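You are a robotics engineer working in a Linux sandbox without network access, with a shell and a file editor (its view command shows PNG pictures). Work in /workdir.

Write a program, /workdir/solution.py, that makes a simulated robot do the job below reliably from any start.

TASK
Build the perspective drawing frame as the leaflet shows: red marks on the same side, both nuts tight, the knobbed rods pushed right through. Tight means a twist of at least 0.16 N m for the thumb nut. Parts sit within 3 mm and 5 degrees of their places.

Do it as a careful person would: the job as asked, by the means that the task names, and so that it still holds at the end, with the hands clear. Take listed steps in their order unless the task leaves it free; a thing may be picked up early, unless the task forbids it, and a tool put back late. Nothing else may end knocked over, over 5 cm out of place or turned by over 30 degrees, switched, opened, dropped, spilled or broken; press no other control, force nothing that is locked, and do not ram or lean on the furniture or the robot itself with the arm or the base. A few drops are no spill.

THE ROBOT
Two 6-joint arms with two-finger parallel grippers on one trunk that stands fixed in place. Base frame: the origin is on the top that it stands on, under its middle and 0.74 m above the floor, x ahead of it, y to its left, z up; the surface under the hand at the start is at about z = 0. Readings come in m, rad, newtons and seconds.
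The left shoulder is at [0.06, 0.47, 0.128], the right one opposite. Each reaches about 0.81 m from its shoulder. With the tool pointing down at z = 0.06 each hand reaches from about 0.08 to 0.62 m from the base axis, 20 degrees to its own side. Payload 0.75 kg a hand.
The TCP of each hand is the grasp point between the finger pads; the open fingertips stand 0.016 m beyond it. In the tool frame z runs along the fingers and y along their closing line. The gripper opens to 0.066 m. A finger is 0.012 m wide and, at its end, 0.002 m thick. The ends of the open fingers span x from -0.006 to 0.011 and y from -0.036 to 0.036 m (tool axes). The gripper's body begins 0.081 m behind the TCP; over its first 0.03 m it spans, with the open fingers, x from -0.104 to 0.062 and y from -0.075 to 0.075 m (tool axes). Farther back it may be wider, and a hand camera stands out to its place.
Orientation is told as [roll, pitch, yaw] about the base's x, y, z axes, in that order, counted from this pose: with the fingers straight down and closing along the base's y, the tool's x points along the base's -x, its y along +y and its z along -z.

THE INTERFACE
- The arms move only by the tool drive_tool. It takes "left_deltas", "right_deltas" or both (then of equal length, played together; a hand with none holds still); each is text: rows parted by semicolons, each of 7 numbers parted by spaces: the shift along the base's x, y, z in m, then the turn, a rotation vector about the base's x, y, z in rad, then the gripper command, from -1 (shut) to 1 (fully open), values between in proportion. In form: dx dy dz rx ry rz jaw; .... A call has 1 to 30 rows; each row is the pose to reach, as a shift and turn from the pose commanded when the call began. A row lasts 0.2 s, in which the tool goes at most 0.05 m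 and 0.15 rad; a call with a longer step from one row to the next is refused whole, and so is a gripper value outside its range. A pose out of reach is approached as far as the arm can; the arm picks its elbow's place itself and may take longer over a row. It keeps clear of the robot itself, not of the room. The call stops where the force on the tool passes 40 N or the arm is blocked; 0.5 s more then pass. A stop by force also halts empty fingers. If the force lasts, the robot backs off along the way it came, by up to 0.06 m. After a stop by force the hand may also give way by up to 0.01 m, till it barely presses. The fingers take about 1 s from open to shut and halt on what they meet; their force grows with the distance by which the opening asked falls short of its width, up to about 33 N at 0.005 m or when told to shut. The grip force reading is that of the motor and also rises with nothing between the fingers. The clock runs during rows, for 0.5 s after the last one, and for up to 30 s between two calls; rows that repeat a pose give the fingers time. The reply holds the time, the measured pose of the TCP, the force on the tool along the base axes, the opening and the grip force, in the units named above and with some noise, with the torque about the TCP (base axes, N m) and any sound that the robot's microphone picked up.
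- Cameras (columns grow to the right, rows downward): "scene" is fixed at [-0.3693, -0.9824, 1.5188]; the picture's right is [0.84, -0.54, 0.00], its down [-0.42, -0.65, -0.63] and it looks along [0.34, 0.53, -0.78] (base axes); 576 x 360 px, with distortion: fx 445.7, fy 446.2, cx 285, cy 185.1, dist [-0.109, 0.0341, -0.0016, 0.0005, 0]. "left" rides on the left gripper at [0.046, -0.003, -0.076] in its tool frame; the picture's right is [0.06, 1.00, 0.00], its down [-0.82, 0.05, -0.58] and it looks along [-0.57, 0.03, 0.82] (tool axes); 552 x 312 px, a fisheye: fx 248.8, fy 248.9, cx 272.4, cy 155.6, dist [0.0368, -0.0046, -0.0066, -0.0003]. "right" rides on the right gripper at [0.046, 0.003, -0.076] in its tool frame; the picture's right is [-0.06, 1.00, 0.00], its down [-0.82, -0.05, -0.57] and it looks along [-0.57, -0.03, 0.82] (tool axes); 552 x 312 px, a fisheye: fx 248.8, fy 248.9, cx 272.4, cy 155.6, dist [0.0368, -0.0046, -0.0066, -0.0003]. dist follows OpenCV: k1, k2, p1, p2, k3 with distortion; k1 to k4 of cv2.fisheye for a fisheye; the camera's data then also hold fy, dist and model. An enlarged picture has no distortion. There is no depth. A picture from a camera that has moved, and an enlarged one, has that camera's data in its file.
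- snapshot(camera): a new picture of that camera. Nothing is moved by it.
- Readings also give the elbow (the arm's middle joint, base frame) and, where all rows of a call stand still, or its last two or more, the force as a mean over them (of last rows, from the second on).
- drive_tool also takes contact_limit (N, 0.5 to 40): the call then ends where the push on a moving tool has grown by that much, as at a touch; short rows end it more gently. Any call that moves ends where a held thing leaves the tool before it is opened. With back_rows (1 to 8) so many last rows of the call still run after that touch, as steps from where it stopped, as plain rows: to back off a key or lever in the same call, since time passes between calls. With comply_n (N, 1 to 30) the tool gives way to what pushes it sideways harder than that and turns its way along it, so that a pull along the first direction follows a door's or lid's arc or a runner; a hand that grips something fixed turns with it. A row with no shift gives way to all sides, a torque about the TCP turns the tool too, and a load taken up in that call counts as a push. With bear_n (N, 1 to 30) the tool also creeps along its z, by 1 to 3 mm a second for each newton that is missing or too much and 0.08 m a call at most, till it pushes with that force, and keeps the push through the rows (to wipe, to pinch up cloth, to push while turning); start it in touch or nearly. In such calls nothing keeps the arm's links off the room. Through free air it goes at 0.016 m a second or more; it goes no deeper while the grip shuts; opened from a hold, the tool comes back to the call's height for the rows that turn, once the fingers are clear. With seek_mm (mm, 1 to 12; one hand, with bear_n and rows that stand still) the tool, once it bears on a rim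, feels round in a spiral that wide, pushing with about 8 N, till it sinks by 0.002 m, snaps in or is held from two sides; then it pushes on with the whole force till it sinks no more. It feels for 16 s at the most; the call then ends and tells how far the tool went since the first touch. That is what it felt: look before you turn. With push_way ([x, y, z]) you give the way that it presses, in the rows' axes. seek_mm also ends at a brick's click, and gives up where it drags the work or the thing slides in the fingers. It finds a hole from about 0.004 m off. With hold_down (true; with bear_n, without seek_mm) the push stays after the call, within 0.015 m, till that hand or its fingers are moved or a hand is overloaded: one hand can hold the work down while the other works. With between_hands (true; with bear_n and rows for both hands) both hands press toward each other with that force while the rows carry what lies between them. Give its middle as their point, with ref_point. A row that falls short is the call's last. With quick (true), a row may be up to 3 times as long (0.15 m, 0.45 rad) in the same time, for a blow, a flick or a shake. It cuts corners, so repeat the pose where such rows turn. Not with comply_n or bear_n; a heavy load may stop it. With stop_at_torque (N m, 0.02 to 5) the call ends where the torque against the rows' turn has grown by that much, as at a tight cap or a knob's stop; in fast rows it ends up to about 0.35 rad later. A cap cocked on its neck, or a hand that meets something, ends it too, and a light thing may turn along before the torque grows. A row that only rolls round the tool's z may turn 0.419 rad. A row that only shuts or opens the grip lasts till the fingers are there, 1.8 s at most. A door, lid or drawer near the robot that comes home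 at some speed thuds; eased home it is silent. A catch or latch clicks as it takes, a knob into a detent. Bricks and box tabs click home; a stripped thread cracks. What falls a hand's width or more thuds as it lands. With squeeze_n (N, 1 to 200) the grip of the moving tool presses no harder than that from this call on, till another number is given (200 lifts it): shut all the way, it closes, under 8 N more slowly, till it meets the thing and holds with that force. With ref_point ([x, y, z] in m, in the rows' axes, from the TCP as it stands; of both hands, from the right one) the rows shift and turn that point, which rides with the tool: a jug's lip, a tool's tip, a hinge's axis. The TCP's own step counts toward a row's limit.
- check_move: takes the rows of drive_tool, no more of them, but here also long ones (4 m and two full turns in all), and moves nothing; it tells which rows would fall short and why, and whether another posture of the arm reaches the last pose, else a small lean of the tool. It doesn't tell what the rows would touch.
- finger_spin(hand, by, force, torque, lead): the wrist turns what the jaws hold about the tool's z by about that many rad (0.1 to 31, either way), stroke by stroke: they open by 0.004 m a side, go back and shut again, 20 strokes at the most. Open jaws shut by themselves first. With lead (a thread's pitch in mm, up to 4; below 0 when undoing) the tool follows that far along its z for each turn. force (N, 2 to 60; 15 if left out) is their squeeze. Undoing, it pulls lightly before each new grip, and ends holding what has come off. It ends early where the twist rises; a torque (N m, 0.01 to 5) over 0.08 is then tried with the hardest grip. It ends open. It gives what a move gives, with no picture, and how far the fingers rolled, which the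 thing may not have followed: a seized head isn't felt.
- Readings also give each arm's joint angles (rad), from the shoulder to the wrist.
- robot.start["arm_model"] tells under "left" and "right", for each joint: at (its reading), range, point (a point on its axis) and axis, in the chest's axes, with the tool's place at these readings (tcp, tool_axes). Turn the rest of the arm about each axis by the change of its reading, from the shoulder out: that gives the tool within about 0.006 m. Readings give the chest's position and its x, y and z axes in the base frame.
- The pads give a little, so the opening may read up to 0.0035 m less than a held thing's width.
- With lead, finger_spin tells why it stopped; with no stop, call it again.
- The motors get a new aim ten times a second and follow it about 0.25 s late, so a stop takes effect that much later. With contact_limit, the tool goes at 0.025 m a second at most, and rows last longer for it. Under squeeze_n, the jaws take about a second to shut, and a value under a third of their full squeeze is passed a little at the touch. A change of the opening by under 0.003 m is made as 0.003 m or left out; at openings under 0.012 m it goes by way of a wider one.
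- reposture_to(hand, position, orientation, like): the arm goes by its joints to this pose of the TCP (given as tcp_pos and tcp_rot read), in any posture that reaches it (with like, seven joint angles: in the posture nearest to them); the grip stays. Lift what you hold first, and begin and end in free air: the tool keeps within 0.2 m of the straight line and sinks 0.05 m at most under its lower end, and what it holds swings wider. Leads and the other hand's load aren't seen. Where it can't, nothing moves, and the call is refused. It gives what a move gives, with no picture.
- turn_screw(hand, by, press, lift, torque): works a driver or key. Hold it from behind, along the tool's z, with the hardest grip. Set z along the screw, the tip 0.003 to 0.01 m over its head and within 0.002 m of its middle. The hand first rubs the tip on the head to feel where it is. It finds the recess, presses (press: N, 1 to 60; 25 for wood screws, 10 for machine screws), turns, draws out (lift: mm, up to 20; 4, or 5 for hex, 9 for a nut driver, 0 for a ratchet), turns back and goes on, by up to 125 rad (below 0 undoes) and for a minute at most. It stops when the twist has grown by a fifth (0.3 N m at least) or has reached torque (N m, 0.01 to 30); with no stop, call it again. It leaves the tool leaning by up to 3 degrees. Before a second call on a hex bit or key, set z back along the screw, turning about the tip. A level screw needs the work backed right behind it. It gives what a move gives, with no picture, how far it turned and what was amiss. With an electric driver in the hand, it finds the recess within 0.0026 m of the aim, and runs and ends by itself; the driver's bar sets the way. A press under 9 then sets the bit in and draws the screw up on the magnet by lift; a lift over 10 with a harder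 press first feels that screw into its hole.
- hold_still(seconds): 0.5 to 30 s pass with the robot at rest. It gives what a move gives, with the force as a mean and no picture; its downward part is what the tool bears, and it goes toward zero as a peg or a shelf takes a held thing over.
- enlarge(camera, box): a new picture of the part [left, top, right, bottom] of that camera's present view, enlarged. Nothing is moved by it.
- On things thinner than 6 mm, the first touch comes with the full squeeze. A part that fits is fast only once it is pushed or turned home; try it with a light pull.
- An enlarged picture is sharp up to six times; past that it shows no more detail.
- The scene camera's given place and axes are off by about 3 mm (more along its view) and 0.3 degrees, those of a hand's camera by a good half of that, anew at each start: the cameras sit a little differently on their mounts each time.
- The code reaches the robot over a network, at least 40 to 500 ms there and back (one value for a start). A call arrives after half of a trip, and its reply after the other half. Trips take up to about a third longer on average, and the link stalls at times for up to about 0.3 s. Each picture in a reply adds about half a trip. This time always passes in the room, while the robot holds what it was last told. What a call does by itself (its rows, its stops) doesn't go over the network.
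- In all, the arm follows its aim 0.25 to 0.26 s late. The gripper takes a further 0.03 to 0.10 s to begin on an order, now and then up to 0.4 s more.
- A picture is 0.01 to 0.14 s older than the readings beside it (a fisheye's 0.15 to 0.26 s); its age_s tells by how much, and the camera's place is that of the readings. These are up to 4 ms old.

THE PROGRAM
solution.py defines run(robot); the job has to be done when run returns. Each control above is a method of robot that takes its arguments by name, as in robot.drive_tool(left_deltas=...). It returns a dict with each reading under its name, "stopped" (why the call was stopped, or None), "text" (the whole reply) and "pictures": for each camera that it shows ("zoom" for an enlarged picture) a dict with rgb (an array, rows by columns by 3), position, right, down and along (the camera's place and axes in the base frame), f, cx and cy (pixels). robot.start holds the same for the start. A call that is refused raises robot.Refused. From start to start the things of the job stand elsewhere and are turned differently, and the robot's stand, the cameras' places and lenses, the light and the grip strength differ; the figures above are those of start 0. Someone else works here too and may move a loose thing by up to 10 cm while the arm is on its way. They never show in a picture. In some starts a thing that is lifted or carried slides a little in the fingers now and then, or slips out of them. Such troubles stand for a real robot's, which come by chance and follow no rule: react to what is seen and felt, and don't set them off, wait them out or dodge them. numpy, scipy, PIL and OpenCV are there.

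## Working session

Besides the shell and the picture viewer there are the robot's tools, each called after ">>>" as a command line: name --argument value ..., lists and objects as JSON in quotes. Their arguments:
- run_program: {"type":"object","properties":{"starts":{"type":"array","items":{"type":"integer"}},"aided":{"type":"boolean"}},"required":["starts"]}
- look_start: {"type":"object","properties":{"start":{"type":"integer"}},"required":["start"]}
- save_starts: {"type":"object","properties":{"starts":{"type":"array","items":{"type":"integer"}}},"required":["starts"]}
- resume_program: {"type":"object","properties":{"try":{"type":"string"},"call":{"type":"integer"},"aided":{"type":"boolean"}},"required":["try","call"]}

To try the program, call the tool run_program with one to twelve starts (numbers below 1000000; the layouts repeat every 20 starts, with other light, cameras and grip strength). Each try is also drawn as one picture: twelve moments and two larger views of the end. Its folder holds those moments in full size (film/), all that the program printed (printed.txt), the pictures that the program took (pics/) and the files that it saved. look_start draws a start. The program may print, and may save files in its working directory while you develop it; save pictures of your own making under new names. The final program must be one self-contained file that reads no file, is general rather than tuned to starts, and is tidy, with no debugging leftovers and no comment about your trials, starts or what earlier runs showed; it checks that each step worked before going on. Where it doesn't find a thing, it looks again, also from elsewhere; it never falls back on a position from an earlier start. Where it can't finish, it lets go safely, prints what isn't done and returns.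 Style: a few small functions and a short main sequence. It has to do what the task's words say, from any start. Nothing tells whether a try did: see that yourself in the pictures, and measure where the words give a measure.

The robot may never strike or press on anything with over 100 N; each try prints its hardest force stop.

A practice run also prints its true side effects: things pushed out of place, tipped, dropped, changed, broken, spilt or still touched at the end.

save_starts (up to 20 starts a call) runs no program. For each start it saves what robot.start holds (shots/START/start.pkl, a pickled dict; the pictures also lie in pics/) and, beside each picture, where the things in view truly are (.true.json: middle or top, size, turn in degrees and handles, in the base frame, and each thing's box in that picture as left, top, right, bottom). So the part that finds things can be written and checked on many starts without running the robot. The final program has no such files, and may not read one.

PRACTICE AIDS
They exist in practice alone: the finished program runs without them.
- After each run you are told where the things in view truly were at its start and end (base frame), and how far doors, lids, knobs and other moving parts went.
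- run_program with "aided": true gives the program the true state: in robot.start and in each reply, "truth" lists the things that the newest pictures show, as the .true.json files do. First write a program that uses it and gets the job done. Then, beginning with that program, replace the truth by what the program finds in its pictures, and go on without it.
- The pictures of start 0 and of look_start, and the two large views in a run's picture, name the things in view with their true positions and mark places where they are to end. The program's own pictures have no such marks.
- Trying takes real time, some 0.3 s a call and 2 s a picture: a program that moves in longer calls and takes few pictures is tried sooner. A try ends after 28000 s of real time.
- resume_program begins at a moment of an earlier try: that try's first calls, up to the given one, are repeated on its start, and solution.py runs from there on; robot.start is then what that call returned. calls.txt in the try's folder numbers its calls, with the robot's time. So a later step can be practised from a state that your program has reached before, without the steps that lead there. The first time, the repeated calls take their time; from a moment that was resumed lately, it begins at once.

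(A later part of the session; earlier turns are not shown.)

```bash
cd /workdir && cat dev/log.py dev/trace.py dev/tr.sh dev/ov.sh dev/tru.py dev/base.py dev/rec.py
```

```text
import pickle, time
class Log:
    def __init__(s,robot):
        s.robot=robot; s.log=[]; s.start=s.last=robot.start; s.Refused=robot.Refused; s.add('start',{},robot.start)
    def add(s,name,kw,r):
        d={k:v for k,v in r.items() if k!='pictures'}
        d['pictures']={c:{k:v for k,v in p.items() if k!='rgb'} for c,p in r.get('pictures',{}).items()}
        s.log.append((name,kw,d))
        if 'left_tcp_pos' in r: s.last=r
    def __getattr__(s,name):
        f=getattr(s.robot,name)
        def g(**kw):
            r=f(**kw); s.add(name,kw,r); return r
        return g
    def save(s): pickle.dump(s.log,open('log.pkl','wb'))
def text(rows): return "; ".join(" ".join(f"{v:.5f}" for v in r) for r in rows)
def tool(p,yaw=0,tilt=0): return pose(rot(Z*yaw)@rot(-Y*tilt)@DOWN,p)
np.set_printoptions(precision=1,suppress=True,linewidth=200)

# ---- development tracing
import traceback, os
TR=open('trace.txt','w'); ST=dict(n=0,L=None,view=None,drawn=[],t0=time.process_time())
def note(*a):
    print(f"[{len(ST['L'].log)-1} {ST['L'].last['time']:.0f}s]",*a,file=TR,flush=True)
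def f1(v,k=1e3): return '('+' '.join(f'{x*k:.1f}' for x in v)+')'
def d6(d): return f1(d[:3])+f1(d[3:],1/DEG)
def overlay():
    v=ST['view']
    if v is None: return
    im=np.ascontiguousarray((255*(v.rgb[...,::-1]/255)**0.75).astype(np.uint8))
    for px,good in ST['drawn']:
        for p,g in zip(px,good): cv2.circle(im,(int(round(p[0])),int(round(p[1]))),0 if g else 1,(0,255,0) if g else (0,0,255),-1)
    cv2.putText(im,str(v.call),(4,18),0,0.6,(0,255,255),2); cv2.imwrite(f'o{v.call:04d}.jpg',im,[1,88]); ST['view']=None; ST['drawn']=[]
_pic=Arm.picture
def pic_(self,point,half):
    overlay(); v=_pic(self,point,half); v.call=len(ST['L'].log)-1; ST['view']=v; return v
Arm.picture=pic_
_bfit=Belief.fit
def bfit_(self,view,body,others,least):
    before=inv(view.camera.world)@body.world; f=_bfit(self,view,body,others,least)
    c=body.shape.skin.mean(0); d=np.r_[view.camera.world[:3,:3]@(apply(f.result,c)-apply(before,c)),view.camera.world[:3,:3]@gap(before,f.result)[3:]]
    if f.seen>0 or view is ST['view']: note(f'   fit@{view.call} {body.name} {f.share:.2f}x{f.seen:.0f} moved {d6(d)}','' if f.share>=least else 'REJECTED')
    if view is ST['view']:
        b=Body('b',body.shape,view.camera.world@f.result); t=edge_points(view,b,[o for o in others if o is not body])
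        if len(t):
            _,px,n,dk=image_edges(view,b,t); off,w=nearest_edges(edge_strength(view,px,n,dk,2),1.2); ST['drawn'].append((px,(w>0)&(np.abs(off)<1.3)))
    return f
Belief.fit=bfit_
_follow=Arm.follow
def follow_(self,joints,push=None,**o):
    r=_follow(self,joints,push,**o); T=arm_frames(self.side,joints[-1])[0]
    note(f'   {self.side[0]} n{len(joints)} to {f1(T[:3,3])} miss {d6(gap(T,self.hand.T))} F{f1(self.force,1)} op {self.opening*1e3:.1f}','' if push is None else 'push',r or ''); return r
Arm.follow=follow_
def traced(owner,name,show=lambda *a,**k:'',after=lambda r,*a,**k:None):
    f=getattr(owner,name) if owner else globals()[name]
    def g(*a,**k):
        s=show(*a,**k)
        if s is not None: note(name,s)
        try: r=f(*a,**k)
        except Trouble as e: note('TROUBLE in',name,e); raise
        s=after(r,*a,**k)
        if s is not None: note(name,'->',s)
        return r
    setattr(owner,name,g) if owner else globals().__setitem__(name,g)
def where(t): return f'{t.name} {f1(t.middle)} yaw {yaw_of(t.world)/DEG:.1f} z {f1(t.world[:3,2],1)}'
def tilt_(h): return round(math.copysign(angle(h.pose[:3,2],-Z),-h.pose[2,0])/DEG)
traced(None,'fetch',lambda w,p,c:f'{where(p)} by {c.arm.side} tilt {tilt_(c.hold)} w {c.hold.width*1e3:.0f} cost {c.cost:.1f} cpu {time.process_time()-ST["t0"]:.0f}',lambda r,w,p,c:f'opening {c.arm.opening*1e3:.1f}')
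traced(None,'put_down',lambda w,a,g:f1(g[:3,3]))
traced(None,'pull',lambda w,b,s:f'{s.side} {f1(s.track[0][:2])} {s.track[0][2]/DEG:.0f} to {f1(s.track[-1][:2])} {s.track[-1][2]/DEG:.0f} tilt {angle(s.grip[:3,2],-Z)/DEG:.0f}',lambda r,w,b,s:where(b))
traced(None,'install',lambda w,n,*a,**k:'===== '+n,lambda r,*a,**k:'done')
traced(World,'search',lambda *a,**k:None,lambda r,w,t,*a,**k:where(t) if r else f'{t.name} NOT FOUND')
traced(Fitting,'aim',lambda f:None,lambda r,f:d6(f.off))
traced(Fitting,'advance',lambda f,s:None,lambda r,f,s:f'{s*1e3:.0f} {r} {d6(f.off)}')
traced(Fitting,'feel',lambda f,*a:f'{a} at {d6(f.off)}')
traced(Fitting,'look',lambda *a:None,lambda r,f,*a:f'{r} off {d6(f.off)}')
_run=run
def run(robot):
    L=ST['L']=Log(robot)
    try: _run(L)
    except Exception: traceback.print_exc(); traceback.print_exc(file=TR)
    finally: overlay(); L.save(); note('cpu',time.process_time()-ST['t0']); TR.close()
#!/bin/bash
# tr.sh run from to [nofit]
awk -v a=$2 -v b=$3 '{n=substr($1,2)+0; if(n>=a&&n<=b)print}' /workdir/runs/$1*/trace.txt | cut -c1-${W:-190}
#!/bin/bash
# ov.sh run cols scale calls...  (nearest overlay at or after each call)
d=$(ls -d /workdir/runs/$1* | head -1); c=$2; s=$3; shift 3; F=()
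for n in "$@"; do f=$(ls $d/o*.jpg | awk -F/ -v n=$n '{k=substr($NF,2,4)+0; if(k>=n){print; exit}}'); [ -n "$f" ] && F+=($f); done
python3 /workdir/dev/mont.py /workdir/v/a.png $c $s "${F[@]}"
"""tru.py run name calls...: truth in the board's frame"""
import sys,pickle,glob,numpy as np
L=pickle.load(open(glob.glob(f'/workdir/runs/{sys.argv[1]}*')[0]+'/log.pkl','rb')); B=None; last={}
lo,hi=(int(sys.argv[3]),int(sys.argv[4])) if len(sys.argv)>3 else (0,1e9)
for k,(n,kw,d) in enumerate(L):
    tr=d.get('truth') or []
    for t in tr:
        if 'board' in t['name']: B=t
    if lo<=k<=hi and n=='enlarge':
        c,s=np.cos(np.radians(B['yaw'])),np.sin(np.radians(B['yaw'])); out=[]
        for t in tr:
            if any(w in t['name'] for w in sys.argv[2].split(',')):
                p=(np.array(t['centre'])-[*B['centre'][:2],0])*1e3; q=(c*p[0]+s*p[1],-s*p[0]+c*p[1],p[2])
                if abs(q[0])<250 and abs(q[1])<150: out.append(f"{t['name'].split()[0][:3]}({q[0]:.1f} {q[1]:.1f} {q[2]:.0f} t{t['tilt']} y{t['yaw']-B['yaw']:.0f})")
        if out: print(k,B['centre'][:2],B['yaw'],' '.join(out))
import sys,types,glob,time; sys.path.insert(0,'/workdir/dev')
from util import *; from draw import *
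S=types.ModuleType('S'); exec(compile(''.join(open(f).read() for f in sorted(glob.glob('/workdir/src/[a-y]_*.py'))),'sol','exec'),S.__dict__)
globals().update({k:v for k,v in S.__dict__.items() if not k.startswith('__')})
np.set_printoptions(precision=2,suppress=True,linewidth=200)
U=np.r_[[MM]*3,[DEG]*3]
def dims(D,keys,items,free,reaches=(8,6,4,3,2,2),prior=0.1):
    """items: (view, body, make_shape(D), others, setup); free: {body: cov}"""
    bodies=list(free); first=[b.T for b in bodies]; n=len(keys); N=n+6*len(bodies)
    for reach in reaches:
        H=np.zeros((N,N)); g=np.zeros(N); shares=[]
        for v,body,mk,others,setup in items:
            if setup: setup()
            sh=body.shape=mk(D); t=edge_points(v,body,others)
            if not len(t): continue
            pts,px,nrm,d=image_edges(v,body,t)
            off,w=nearest_edges(edge_strength(v,px,nrm,d,reach),0.7*reach); shares.append(((w>0)&(np.abs(off)<1.3)).mean()); w=w*t[:,9]/(1+(off/(0.6*reach))**2)**2
            eye=apply(inv(body.world),v.eye); L0=sh.edges(eye); a,b=L0[:,:3],L0[:,3:6]; u=b-a
            s=np.clip(((t[:,None,:3]-a)*u).sum(-1)/(u*u).sum(-1),0,1); dist=np.linalg.norm(a+s[...,None]*u-t[:,None,:3],axis=-1)+1e-3*(1-np.abs(t[:,3:6]@unit(u).T)); k=dist.argmin(1); s=s[np.arange(len(k)),k][:,None]
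            J=np.zeros((len(k),N))
            for i,key in enumerate(keys):
                L1=mk({**D,key:D[key]+1e-2}).edges(eye)
                if len(L1)!=len(L0): continue
                J[:,i]=((v.project(apply(body.world,L1[k,:3]*(1-s)+L1[k,3:6]*s))-v.project(apply(body.world,L0[k,:3]*(1-s)+L0[k,3:6]*s)))*nrm).sum(1)/1e-2
            for i,f in enumerate(bodies):
                if f in body.chain()+v.camera.chain(): J[:,n+6*i:n+6*i+6]=(pixel_rates(v,body,pts,[f])*nrm[:,:,None]).sum(1)
            H+=J.T@(J*w[:,None]); g+=J.T@(w*off)
        for i,(f,T) in enumerate(zip(bodies,first)):
            sl=slice(n+6*i,n+6*i+6); P=np.linalg.inv(free[f]); H[sl,sl]+=P; g[sl]-=P@gap(np.eye(4),inv(T)@f.T)
        H[:n,:n]+=np.eye(n)*prior; dl=np.linalg.solve(H,g)
        for key,x in zip(keys,dl): D[key]=D[key]+x
        for i,f in enumerate(bodies): f.T=f.T@twist(dl[n+6*i:n+6*i+6])
    print({k:(round(float(D[k]),2),round(float(s),2)) for k,s in zip(keys,np.sqrt(np.diag(np.linalg.inv(H))))},'share',np.percentile(shares,[0,10,50]))
from base import *
import json
class Replay:
    """Gives back the logged replies of a run, in order."""
    class Refused(Exception): pass
    class End(BaseException): pass
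    def __init__(s,run):
        s.dir=glob.glob(f'/workdir/runs/{run}*')[0]; s.log=pickle.load(open(s.dir+'/log.pkl','rb')); s.k=0
        zooms=iter(sorted(glob.glob(s.dir+'/pics/*_zoom.png'),key=lambda f:int(os.path.basename(f).split('_')[0])))
        for n,kw,d in s.log:
            if n=='enlarge': d['pictures']['zoom']['file']=next(zooms,None)
        s.start=s.log[0][2]
        for c,p in s.start['pictures'].items(): p['rgb']=np.zeros((312,552,3),np.uint8)
    def get(s,k):
        d=s.log[k][2]
        if s.log[k][0]=='enlarge':
            p=dict(d['pictures']['zoom']); p['rgb']=cv2.imread(p['file'])[...,::-1].copy(); d={**d,'pictures':{'zoom':p}}
        return d
    def __getattr__(s,name):
        def call(**kw):
            s.k+=1
            if s.k>=len(s.log) or s.log[s.k][0]!=name: raise s.End(f'{s.k} {name}')
            return s.get(s.k)
        return call
def truth(start): return json.load(open(f'/workdir/shots/{start%20}/pics/000_scene.true.json'))['things']
def survey_views(run):
    R=Replay(run); B=Belief(); arms={k:Arm(R,k,B) for k in SIDE}; views=[]
    for k,(n,kw,d) in enumerate(R.log[1:],1):
        if n=='enlarge':
            a=arms[kw['camera']]; p=R.get(k)['pictures']['zoom']; a.hand.read(joint_angles(a.side,camera_pose(p)@inv(a.mount))); v=View(p,a.camera); v.arm=a; views.append(v)
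        elif 'left_opening' in d:
            for a in arms.values(): a.update(d)
    return B,arms,views
```

```bash
cd /workdir && ls -d runs/01[3-6]* && for r in runs/014*; do echo $r; grep -n "=====\|TROUBLE\|cpu" $r/trace.txt | cut -c1-150 | grep -v fetch; done; sed -n 1,40p runs/014_start11/printed.txt | cut -c1-220
```

```text
runs/013_start10
runs/013_start11
runs/013_start5
runs/014_start10
runs/014_start11
runs/014_start5
runs/015_start5
runs/016_start5
runs/014_start10
183:[126 270s] install ===== upright
220:[151 318s] install ===== upright
257:[175 361s] install ===== rod
296:[201 414s] install ===== rod
352:[238 488s] install ===== rod
392:[264 541s] install ===== rail
432:[292 599s] install ===== nut
467:[316 834s] install ===== nut
503:[343 1104s] install ===== knobbed rod
593:[404 1271s] TROUBLE in install the knobbed rod does not go into its seat
598:[410 1285s] cpu 60.918727334
runs/014_start11
103:[43 104s] install ===== upright
139:[67 147s] install ===== upright
196:[103 206s] install ===== rod
232:[128 253s] install ===== rod
268:[151 292s] install ===== rod
305:[175 331s] install ===== rail
347:[204 392s] TROUBLE in aim a pose is out of the right arm's reach
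348:[204 392s] TROUBLE in install a pose is out of the right arm's reach
367:[208 397s] cpu 46.510047697000005
runs/014_start5
117:[60 143s] install ===== upright
196:[112 261s] TROUBLE in install the upright does not go into its seat
201:[119 283s] cpu 49.46038048
Not done: a pose is out of the right arm's reach
Traceback (most recent call last):
  File "solution.py", line 1762, in run
    try: _run(L)
         ~~~~^^^
  File "solution.py", line 1681, in run
    arm.move(arm.hand.T @ shift(-Z * 0.03))
    ~~~~~~~~^^^^^^^^^^^^^^^^^^^^^^^^^^^^^^^
  File "solution.py", line 926, in move
    return self.follow(self.line(T, step), **options)
                       ~~~~~~~~~^^^^^^^^^
  File "solution.py", line 923, in line
    return [self.joints_for(moved(self.hand.T, d * s)) for s in shares]
            ~~~~~~~~~~~~~~~^^^^^^^^^^^^^^^^^^^^^^^^^^^
  File "solution.py", line 875, in joints_for
    raise Trouble(f"a pose is out of the {self.side} arm's reach")
<run_path>.Trouble: a pose is out of the right arm's reach
```

```bash
cd /workdir && for s in 014_start11 014_start10; do python3 dev/tru.py $s plain | awk 'NR%3==0' | cut -c1-170 | tail -14; done
```

```text
15 [0.238, 0.032] -104.0 pla(-238.7 -51.3 85 t2 y15)
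21 [0.238, 0.032] -104.0 pla(-238.7 -51.3 85 t2 y15)
27 [0.238, 0.032] -104.0 pla(-238.7 -51.3 85 t2 y15)
43 [0.217, 0.039] -94.0 pla(-238.4 12.4 85 t2 y5)
55 [0.217, 0.039] -94.0 pla(-238.4 12.4 85 t2 y6)
69 [0.217, 0.039] -94.0 pla(-238.4 12.4 85 t2 y6)
80 [0.217, 0.039] -94.0 pla(-238.4 12.4 85 t2 y6)
100 [0.217, 0.039] -94.0 pla(-238.4 12.4 85 t2 y6)
116 [0.217, 0.039] -94.0 pla(39.4 81.9 138 t2 y224) pla(-238.4 12.4 85 t2 y6)
130 [0.217, 0.039] -94.0 pla(39.0 72.9 92 t2 y223) pla(-238.4 12.4 85 t2 y6)
141 [0.217, 0.039] -94.0 pla(39.0 72.9 92 t2 y223) pla(3.7 76.4 124 t0 y0) pla(-238.4 12.4 85 t2 y6)
155 [0.217, 0.039] -94.0 pla(39.0 72.9 92 t2 y223) pla(4.5 78.5 92 t4 y0) pla(-238.4 12.4 85 t2 y6)
172 [0.217, 0.039] -94.0 pla(39.0 72.9 92 t2 y223) pla(4.5 78.5 92 t4 y0) pla(-39.3 74.4 92 t0 y-4)
189 [0.217, 0.039] -94.0 pla(39.0 72.9 92 t2 y223) pla(4.5 78.5 92 t4 y0) pla(-36.3 74.6 92 t3 y-4)
198 [0.213, 0.04] -84.0 pla(40.0 74.2 92 t1 y-1)
215 [0.213, 0.04] -84.0 pla(44.1 74.8 92 t3 y-1) pla(-2.7 88.8 128 t3 y20)
230 [0.213, 0.04] -84.0 pla(44.1 74.8 92 t3 y-1) pla(1.9 75.2 128 t3 y10)
242 [0.213, 0.04] -84.0 pla(44.1 74.8 92 t3 y-1) pla(1.8 74.2 92 t1 y9)
261 [0.213, 0.04] -84.0 pla(44.1 74.8 92 t3 y-1) pla(1.8 74.2 92 t1 y9) pla(-37.4 74.3 92 t2 y40)
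278 [0.213, 0.04] -84.0 pla(44.1 74.8 92 t3 y-1) pla(1.8 74.2 92 t1 y9) pla(-37.4 74.3 92 t2 y40)
294 [0.213, 0.04] -84.0 pla(40.0 74.2 92 t0 y-1) pla(0.9 75.3 92 t0 y9) pla(-39.3 75.5 92 t0 y40)
306 [0.213, 0.04] -84.0 pla(40.0 74.2 92 t0 y-1) pla(0.9 75.3 92 t0 y9) pla(-39.3 75.5 92 t0 y40)
323 [0.213, 0.04] -84.0 pla(41.0 74.1 92 t0 y-1) pla(0.8 74.3 92 t0 y9) pla(-39.3 75.5 92 t0 y40)
343 [0.216, 0.038] -86.0 pla(40.3 74.4 92 t0 y-1) pla(0.2 75.2 92 t0 y-1) pla(-39.9 75.0 92 t0 y30)
357 [0.216, 0.038] -86.0 pla(40.3 74.4 92 t0 y-1) pla(0.2 75.2 92 t0 y-1) pla(-39.9 75.0 92 t0 y30)
377 [0.216, 0.038] -86.0 pla(40.4 75.4 92 t0 y-1) pla(0.2 75.2 92 t0 y-1) pla(-39.9 75.0 92 t0 y30)
```

```bash
cd /workdir && W=150 dev/tr.sh 014_start5 60 90
```

```text
[60 143s]    fit@60 board 1.00x189 moved (2.3 -4.5 -0.2)(-0.0 0.0 -1.1) 
[60 143s] pull -> board (255.7 13.2 22.2) yaw -94.0 z (-0.0 0.0 1.0)
[60 143s] install ===== upright
[60 143s] fetch upright (350.1 366.2 80.3) yaw -97.3 z (-0.0 -0.0 1.0) by left tilt 16 w 26 cost 1.1 cpu 34
[61 150s]    r n24 to (200.0 -420.0 290.0) miss (2.4 -3.2 7.6)(0.5 -3.0 -1.1) F(2.5 -0.3 2.1) op 66.0  
[62 161s]    l n25 to (352.0 381.2 152.9) miss (-3.8 -2.3 -3.4)(0.7 2.5 -0.5) F(1.5 -0.2 1.9) op 43.9  
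[63 161s]    fit@63 stand 0.98x128 moved (1.1 -0.6 0.5)(-0.1 -0.1 0.1) 
[63 161s]    fit@63 upright 0.96x230 moved (-0.4 0.1 0.5)(-0.0 -0.3 0.1) 
[64 163s]    l n3 to (351.0 377.1 138.5) miss (-2.0 0.2 1.9)(0.1 0.4 -0.2) F(4.5 -1.1 0.4) op 43.9  
[65 163s]    fit@65 stand 0.98x41 moved (-0.0 0.1 -0.1)(0.0 -0.0 0.0) 
[65 163s]    fit@65 upright 0.90x276 moved (0.0 -0.0 -0.1)(-0.0 -0.0 0.0) 
[66 165s]    l n4 to (350.5 373.0 124.1) miss (-1.4 1.6 -1.3)(0.1 0.4 0.3) F(0.3 0.7 2.1) op 43.9  
[67 166s]    l n2 to (350.5 373.0 124.1) miss (-1.3 -0.2 -1.1)(-0.1 0.3 0.0) F(-3.0 0.7 0.3) op 43.9  
[68 168s]    l n4 to (349.7 366.2 100.1) miss (-0.0 1.4 -0.6)(0.0 0.2 0.0) F(0.5 0.4 2.2) op 43.9  
[69 169s]    l n2 to (349.7 366.2 100.1) miss (-0.5 -0.8 1.8)(-0.2 -0.1 0.0) F(3.8 0.5 -0.7) op 43.9  
[70 170s] fetch -> opening 25.1
[71 173s]    l n7 to (349.0 365.7 142.2) miss (-2.6 -0.2 -2.2)(0.0 0.4 -0.6) F(-0.1 -0.3 -4.4) op 25.1  
[73 183s]    l n39 to (285.5 -81.1 162.8) miss (-1.2 -6.3 -5.0)(-0.9 0.5 0.1) F(-4.2 10.4 -3.5) op 25.1  
[74 183s]    fit@74 board 1.00x187 moved (-0.7 1.2 -1.1)(0.2 0.1 -0.0) 
[74 183s]    fit@74 upright 0.91x190 moved (-0.1 -0.9 0.1)(-0.5 0.2 -0.2) 
[74 183s] look -> True off (8.7 -0.9 50.5)(-0.6 -1.6 0.1)
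[75 185s]    l n3 to (285.2 -80.1 144.8) miss (0.4 -0.3 -3.5)(0.4 0.1 -0.0) F(3.7 -6.1 0.0) op 25.1  
[76 185s]    fit@76 board 0.93x109 moved (-0.0 0.3 0.1)(-0.1 0.0 0.0) 
[76 185s]    fit@76 upright 0.72x171 moved (0.0 -0.1 -0.1)(0.1 -0.0 0.0) 
[76 185s] look -> True off (-1.1 0.0 32.4)(-0.1 0.6 0.1)
[77 187s]    l n2 to (285.1 -79.6 135.9) miss (-2.1 -0.6 -2.8)(0.2 0.4 -0.4) F(3.2 -8.4 -0.1) op 25.1  
[78 188s]    l n2 to (285.1 -79.6 135.9) miss (-0.7 0.3 -2.7)(0.2 0.4 -0.2) F(2.4 -4.6 -1.3) op 25.1  
[79 189s]    l n2 to (285.1 -79.6 135.9) miss (1.5 -1.1 2.7)(-0.6 -0.3 0.1) F(4.2 -10.7 1.4) op 25.1  
[80 190s]    l n2 to (285.1 -79.6 135.9) miss (0.3 -0.1 1.7)(-0.2 -0.2 0.0) F(1.2 -3.5 0.6) op 25.1  
[80 190s] aim -> (0.3 0.5 28.7)(0.2 -0.2 0.0)
[81 192s]    l n4 to (285.1 -79.6 123.9) miss (-0.2 -1.8 8.5)(-1.2 -0.3 -0.1) F(3.0 -5.2 11.2) op 25.1 push 
[81 192s] feel (3, 0.002) at (3.3 0.4 23.6)(0.4 -1.2 -0.1)
[82 198s]    l n25 to (285.1 -79.6 132.4) miss (-0.6 1.5 0.1)(0.1 0.0 -0.3) F(2.5 -8.2 4.4) op 25.1 push 
[83 199s]    l n3 to (285.1 -79.6 123.9) miss (-0.8 -0.9 8.3)(-1.0 -0.1 -0.2) F(1.8 -4.7 11.0) op 25.1 push 
[83 199s] feel (4, 0.004) at (2.2 -0.5 23.3)(0.1 -1.0 -0.2)
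[84 205s]    l n25 to (285.1 -79.6 132.1) miss (-1.0 1.0 0.1)(0.0 0.1 -0.1) F(1.8 -7.9 5.7) op 25.1 push 
[85 207s]    l n3 to (285.1 -79.6 123.9) miss (-1.2 0.5 8.2)(-0.8 0.0 0.1) F(0.2 -2.4 9.6) op 25.1 push 
[85 207s] advance -> 15 False (0.5 -1.1 23.2)(0.1 -0.8 0.1)
[86 208s]    l n5 to (285.1 -79.6 162.9) miss (-0.7 0.9 1.6)(-0.2 0.0 -0.2) F(-4.7 9.6 -3.2) op 25.1  
[87 208s]    fit@87 board 0.90x160 moved (0.0 -0.1 0.1)(-0.0 -0.0 0.0) 
[87 208s]    fit@87 upright 0.93x195 moved (0.0 1.2 1.0)(6.7 -0.4 -0.2) 
[87 208s] look -> True off (-9.1 -1.2 57.0)(-0.2 6.6 -0.3)
[88 211s]    l n5 to (285.2 -78.5 143.9) miss (-0.0 0.2 -3.3)(0.5 0.0 -0.4) F(3.9 -9.8 1.0) op 25.1  
[89 211s]    fit@89 board 0.93x110 moved (-0.2 0.3 -0.2)(0.0 0.0 0.0) 
[89 211s]    fit@89 upright 0.66x174 moved (0.1 -0.1 -0.1)(0.0 -0.0 0.4) 
[89 211s] look -> True off (-1.5 -0.3 32.6)(-0.1 0.5 0.0)
[90 212s]    l n2 to (285.1 -78.3 134.9) miss (-1.6 0.6 -1.0)(-0.1 0.1 -0.1) F(3.4 -9.1 0.5) op 25.1  
```

```bash
cd /workdir && python3 dev/tru.py 014_start10 upright,knob,nut,rail 280 410 | cut -c1-250 | awk 'NR%2==1' | tail -16; W=170 dev/tr.sh 014_start10 343 378 | grep -v "fit@.*board" | tail -42
```

```text
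280 [0.213, 0.04] -84.0 dri(92.2 63.7 97 t0 y-1) dri(-90.6 65.8 97 t0 y0) hea(-2.4 72.7 196 t1 y-1)
294 [0.213, 0.04] -84.0 dri(91.2 63.8 97 t0 y-1) dri(-90.6 65.8 97 t0 y0) hea(1.2 69.2 165 t0 y-1)
304 [0.213, 0.04] -84.0 dri(91.2 63.8 97 t0 y-1) dri(-90.6 65.8 97 t0 y0) hea(1.2 69.2 165 t0 y-1) thu(90.4 65.9 222 t1 y248)
316 [0.213, 0.04] -84.0 dri(91.3 64.8 97 t0 y-3) dri(-90.6 65.8 97 t0 y0) hea(0.1 68.4 165 t0 y0) thu(91.3 64.8 184 t0 y-36)
323 [0.213, 0.04] -84.0 dri(91.3 64.8 97 t0 y-3) dri(-90.6 65.8 97 t0 y0) hea(0.1 68.4 165 t0 y0) thu(91.3 64.8 184 t0 y-36)
333 [0.213, 0.04] -84.0 dri(91.3 64.8 97 t0 y-3) dri(-90.6 65.8 97 t0 y0) hea(0.1 68.4 165 t0 y0) thu(-91.7 64.9 202 t1 y-46) thu(91.3 64.8 184 t0 y-36)
347 [0.216, 0.038] -86.0 dri(91.7 64.8 97 t0 y0) dri(-90.6 66.5 97 t0 y0) hea(0.9 70.1 165 t0 y-1) thu(-90.6 66.5 187 t0 y108) thu(91.7 64.8 184 t0 y-33)
357 [0.216, 0.038] -86.0 dri(91.7 64.8 97 t0 y0) dri(-90.6 66.5 97 t0 y0) kno(245.6 71.0 81 t91 y128) hea(0.9 70.1 165 t0 y-1) thu(-90.6 66.5 187 t0 y108) thu(91.7 64.8 184 t0 y-33)
375 [0.216, 0.038] -86.0 dri(91.8 65.8 97 t0 y0) dri(-90.6 66.5 97 t0 y0) kno(246.6 72.0 79 t91 y250) hea(0.8 69.1 165 t0 y-1) thu(-90.6 66.5 187 t0 y108) thu(91.8 65.8 184 t0 y-33)
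390 [0.216, 0.038] -86.0 dri(91.7 64.8 97 t0 y0) dri(-90.6 66.5 97 t0 y0) kno(248.5 69.8 79 t91 y243) hea(0.8 69.1 165 t0 y-1) thu(-91.6 66.6 187 t0 y108) thu(91.7 64.8 184 t0 y-33)
[348 1126s]    r n4 to (392.8 -383.5 58.5) miss (-2.6 1.2 -2.9)(-0.7 2.0 -0.4) F(-2.7 -0.3 1.9) op 33.3  
[349 1126s]    fit@349 rest 0.76x207 moved (-0.7 0.6 0.4)(0.1 0.0 -0.3) 
[349 1126s]    fit@349 knobbed rod 0.68x129 moved (0.9 0.4 -0.3)(0.1 -0.0 0.1) 
[350 1128s]    r n3 to (395.4 -372.9 47.8) miss (-2.5 -0.5 -0.9)(-0.2 1.5 -0.9) F(0.9 0.2 2.5) op 33.3  
[351 1129s]    r n2 to (395.4 -372.9 47.8) miss (-0.8 0.1 -1.1)(0.1 1.1 -0.7) F(-3.0 0.7 0.7) op 33.3  
[352 1131s]    r n5 to (400.1 -355.8 30.1) miss (-2.5 -1.6 -1.5)(-0.4 0.9 -0.3) F(-0.5 -0.7 2.9) op 33.3  
[353 1133s]    r n2 to (400.1 -355.8 30.1) miss (0.2 -0.2 0.0)(-0.1 0.2 0.1) F(-3.6 0.2 1.8) op 33.3  
[354 1134s] fetch -> opening 14.3
[355 1136s]    r n7 to (401.1 -356.0 70.0) miss (0.6 -0.4 1.6)(-0.0 0.1 -0.4) F(-0.8 -0.1 -3.1) op 14.3  
[356 1139s]    r n6 to (310.1 -314.9 86.6) miss (1.6 0.7 2.8)(0.8 -1.0 0.4) F(4.0 0.3 -1.8) op 14.3  
[357 1139s]    fit@357 knobbed rod 0.88x73 moved (-1.4 1.2 1.9)(1.3 0.1 0.9) 
[357 1139s] look -> True off (-10.6 -2.2 241.1)(-1.2 2.1 1.3)
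[358 1141s]    r n4 to (308.5 -298.1 86.7) miss (-0.1 -0.3 0.8)(0.3 0.1 0.0) F(4.1 -1.1 -2.0) op 14.3  
[359 1141s]    fit@359 knobbed rod 0.61x158 moved (-0.0 0.3 -0.6)(-0.3 -0.0 -0.0) 
[359 1141s] look -> False off (-1.2 0.7 225.0)(0.1 0.1 0.0)
[360 1143s]    r n3 to (307.8 -289.5 86.8) miss (0.1 0.5 -2.3)(0.1 0.8 -0.6) F(-2.8 -1.8 -0.5) op 14.3  
[361 1144s]    r n2 to (307.8 -289.5 86.8) miss (0.2 -0.2 1.9)(-0.1 -0.9 0.4) F(1.2 0.5 -2.6) op 14.3  
[362 1146s]    r n2 to (307.8 -289.5 86.8) miss (-0.3 0.4 -2.0)(0.0 0.5 -0.2) F(-2.7 -0.3 1.0) op 14.3  
[363 1147s]    r n2 to (307.8 -289.5 86.8) miss (-0.1 0.2 0.4)(0.1 -0.3 0.4) F(1.1 1.4 -3.4) op 14.3  
[363 1147s] aim -> (-0.5 -1.6 214.8)(-0.4 0.0 0.3)
[364 1149s]    r n4 to (306.4 -274.5 86.8) miss (-2.5 2.1 -0.5)(-0.0 0.7 0.3) F(-3.3 -2.6 -1.2) op 14.3 push 
[364 1149s] advance -> 200 True (0.3 -3.7 197.7)(-0.3 0.1 -0.7)
[366 1158s]    r n34 to (291.9 -110.2 86.8) miss (-1.8 -3.2 -1.9)(-0.5 0.3 0.2) F(-3.6 -5.3 2.4) op 14.3 push 
[366 1158s] feel (3, 0.002) at (3.9 -3.2 38.1)(-0.2 -0.5 -0.4)
[367 1164s]    r n25 to (292.2 -113.3 86.8) miss (-2.7 -2.1 -2.1)(-0.5 0.7 0.2) F(0.6 0.6 -3.1) op 14.3 push 
[368 1165s]    r n3 to (291.9 -110.2 86.8) miss (-1.9 -1.6 -2.2)(-0.2 0.3 0.3) F(-2.1 -1.9 2.1) op 14.3 push 
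[368 1165s] advance -> 35 True (3.0 -3.2 36.4)(-0.3 -0.2 -0.3)
[369 1167s]    r n5 to (290.6 -95.2 86.8) miss (-0.1 -8.0 -1.1)(-0.8 0.4 0.2) F(-5.4 -13.3 6.7) op 14.3 push 
[369 1167s] feel (3, 0.002) at (4.0 -1.8 28.1)(-0.2 -0.7 -0.5)
[370 1173s]    r n25 to (291.3 -103.3 86.8) miss (-2.7 -3.0 -2.4)(-0.6 0.5 0.2) F(0.2 0.0 -3.9) op 14.3 push 
[371 1175s]    r n4 to (290.6 -95.2 86.8) miss (0.6 -8.1 -1.7)(-0.7 0.7 -0.1) F(-7.2 -17.6 10.7) op 14.3 push 
[371 1175s] feel (4, 0.004) at (4.2 0.3 28.3)(0.1 -0.6 -0.8)
[372 1181s]    r n25 to (291.4 -103.5 86.8) miss (-3.2 -1.9 -2.4)(-0.6 0.4 0.2) F(-1.4 -0.8 -4.4) op 14.3 push 
[373 1183s]    r n4 to (290.6 -95.2 86.8) miss (0.2 -8.1 -2.1)(-0.7 0.5 0.1) F(-5.7 -15.6 10.0) op 14.3 push 
[373 1183s] advance -> 20 False (4.6 -1.2 28.3)(-0.1 -0.6 -0.6)
[374 1190s]    r n28 to (310.1 -316.4 86.8) miss (0.0 1.5 0.8)(-0.0 -0.0 -0.1) F(3.9 0.1 -1.2) op 14.3  
[375 1190s]    fit@375 knobbed rod 0.81x74 moved (0.3 0.4 1.9)(1.4 0.1 -0.2) 
[375 1190s] look -> True off (-6.6 2.6 241.0)(0.3 1.5 0.2)
[376 1192s]    r n4 to (308.5 -298.6 87.1) miss (-0.9 -1.1 -0.5)(0.1 0.1 0.0) F(-0.4 -1.1 -2.9) op 14.3  
[377 1192s]    fit@377 knobbed rod 0.75x153 moved (-0.0 0.5 -0.5)(-0.2 0.0 0.0) 
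[377 1192s] look -> False off (0.8 -0.5 225.5)(0.0 0.0 -0.0)
[378 1194s]    r n3 to (307.7 -290.2 87.4) miss (-0.8 -0.7 -2.1)(-0.1 0.3 0.1) F(-2.7 -1.2 0.9) op 14.3  
```

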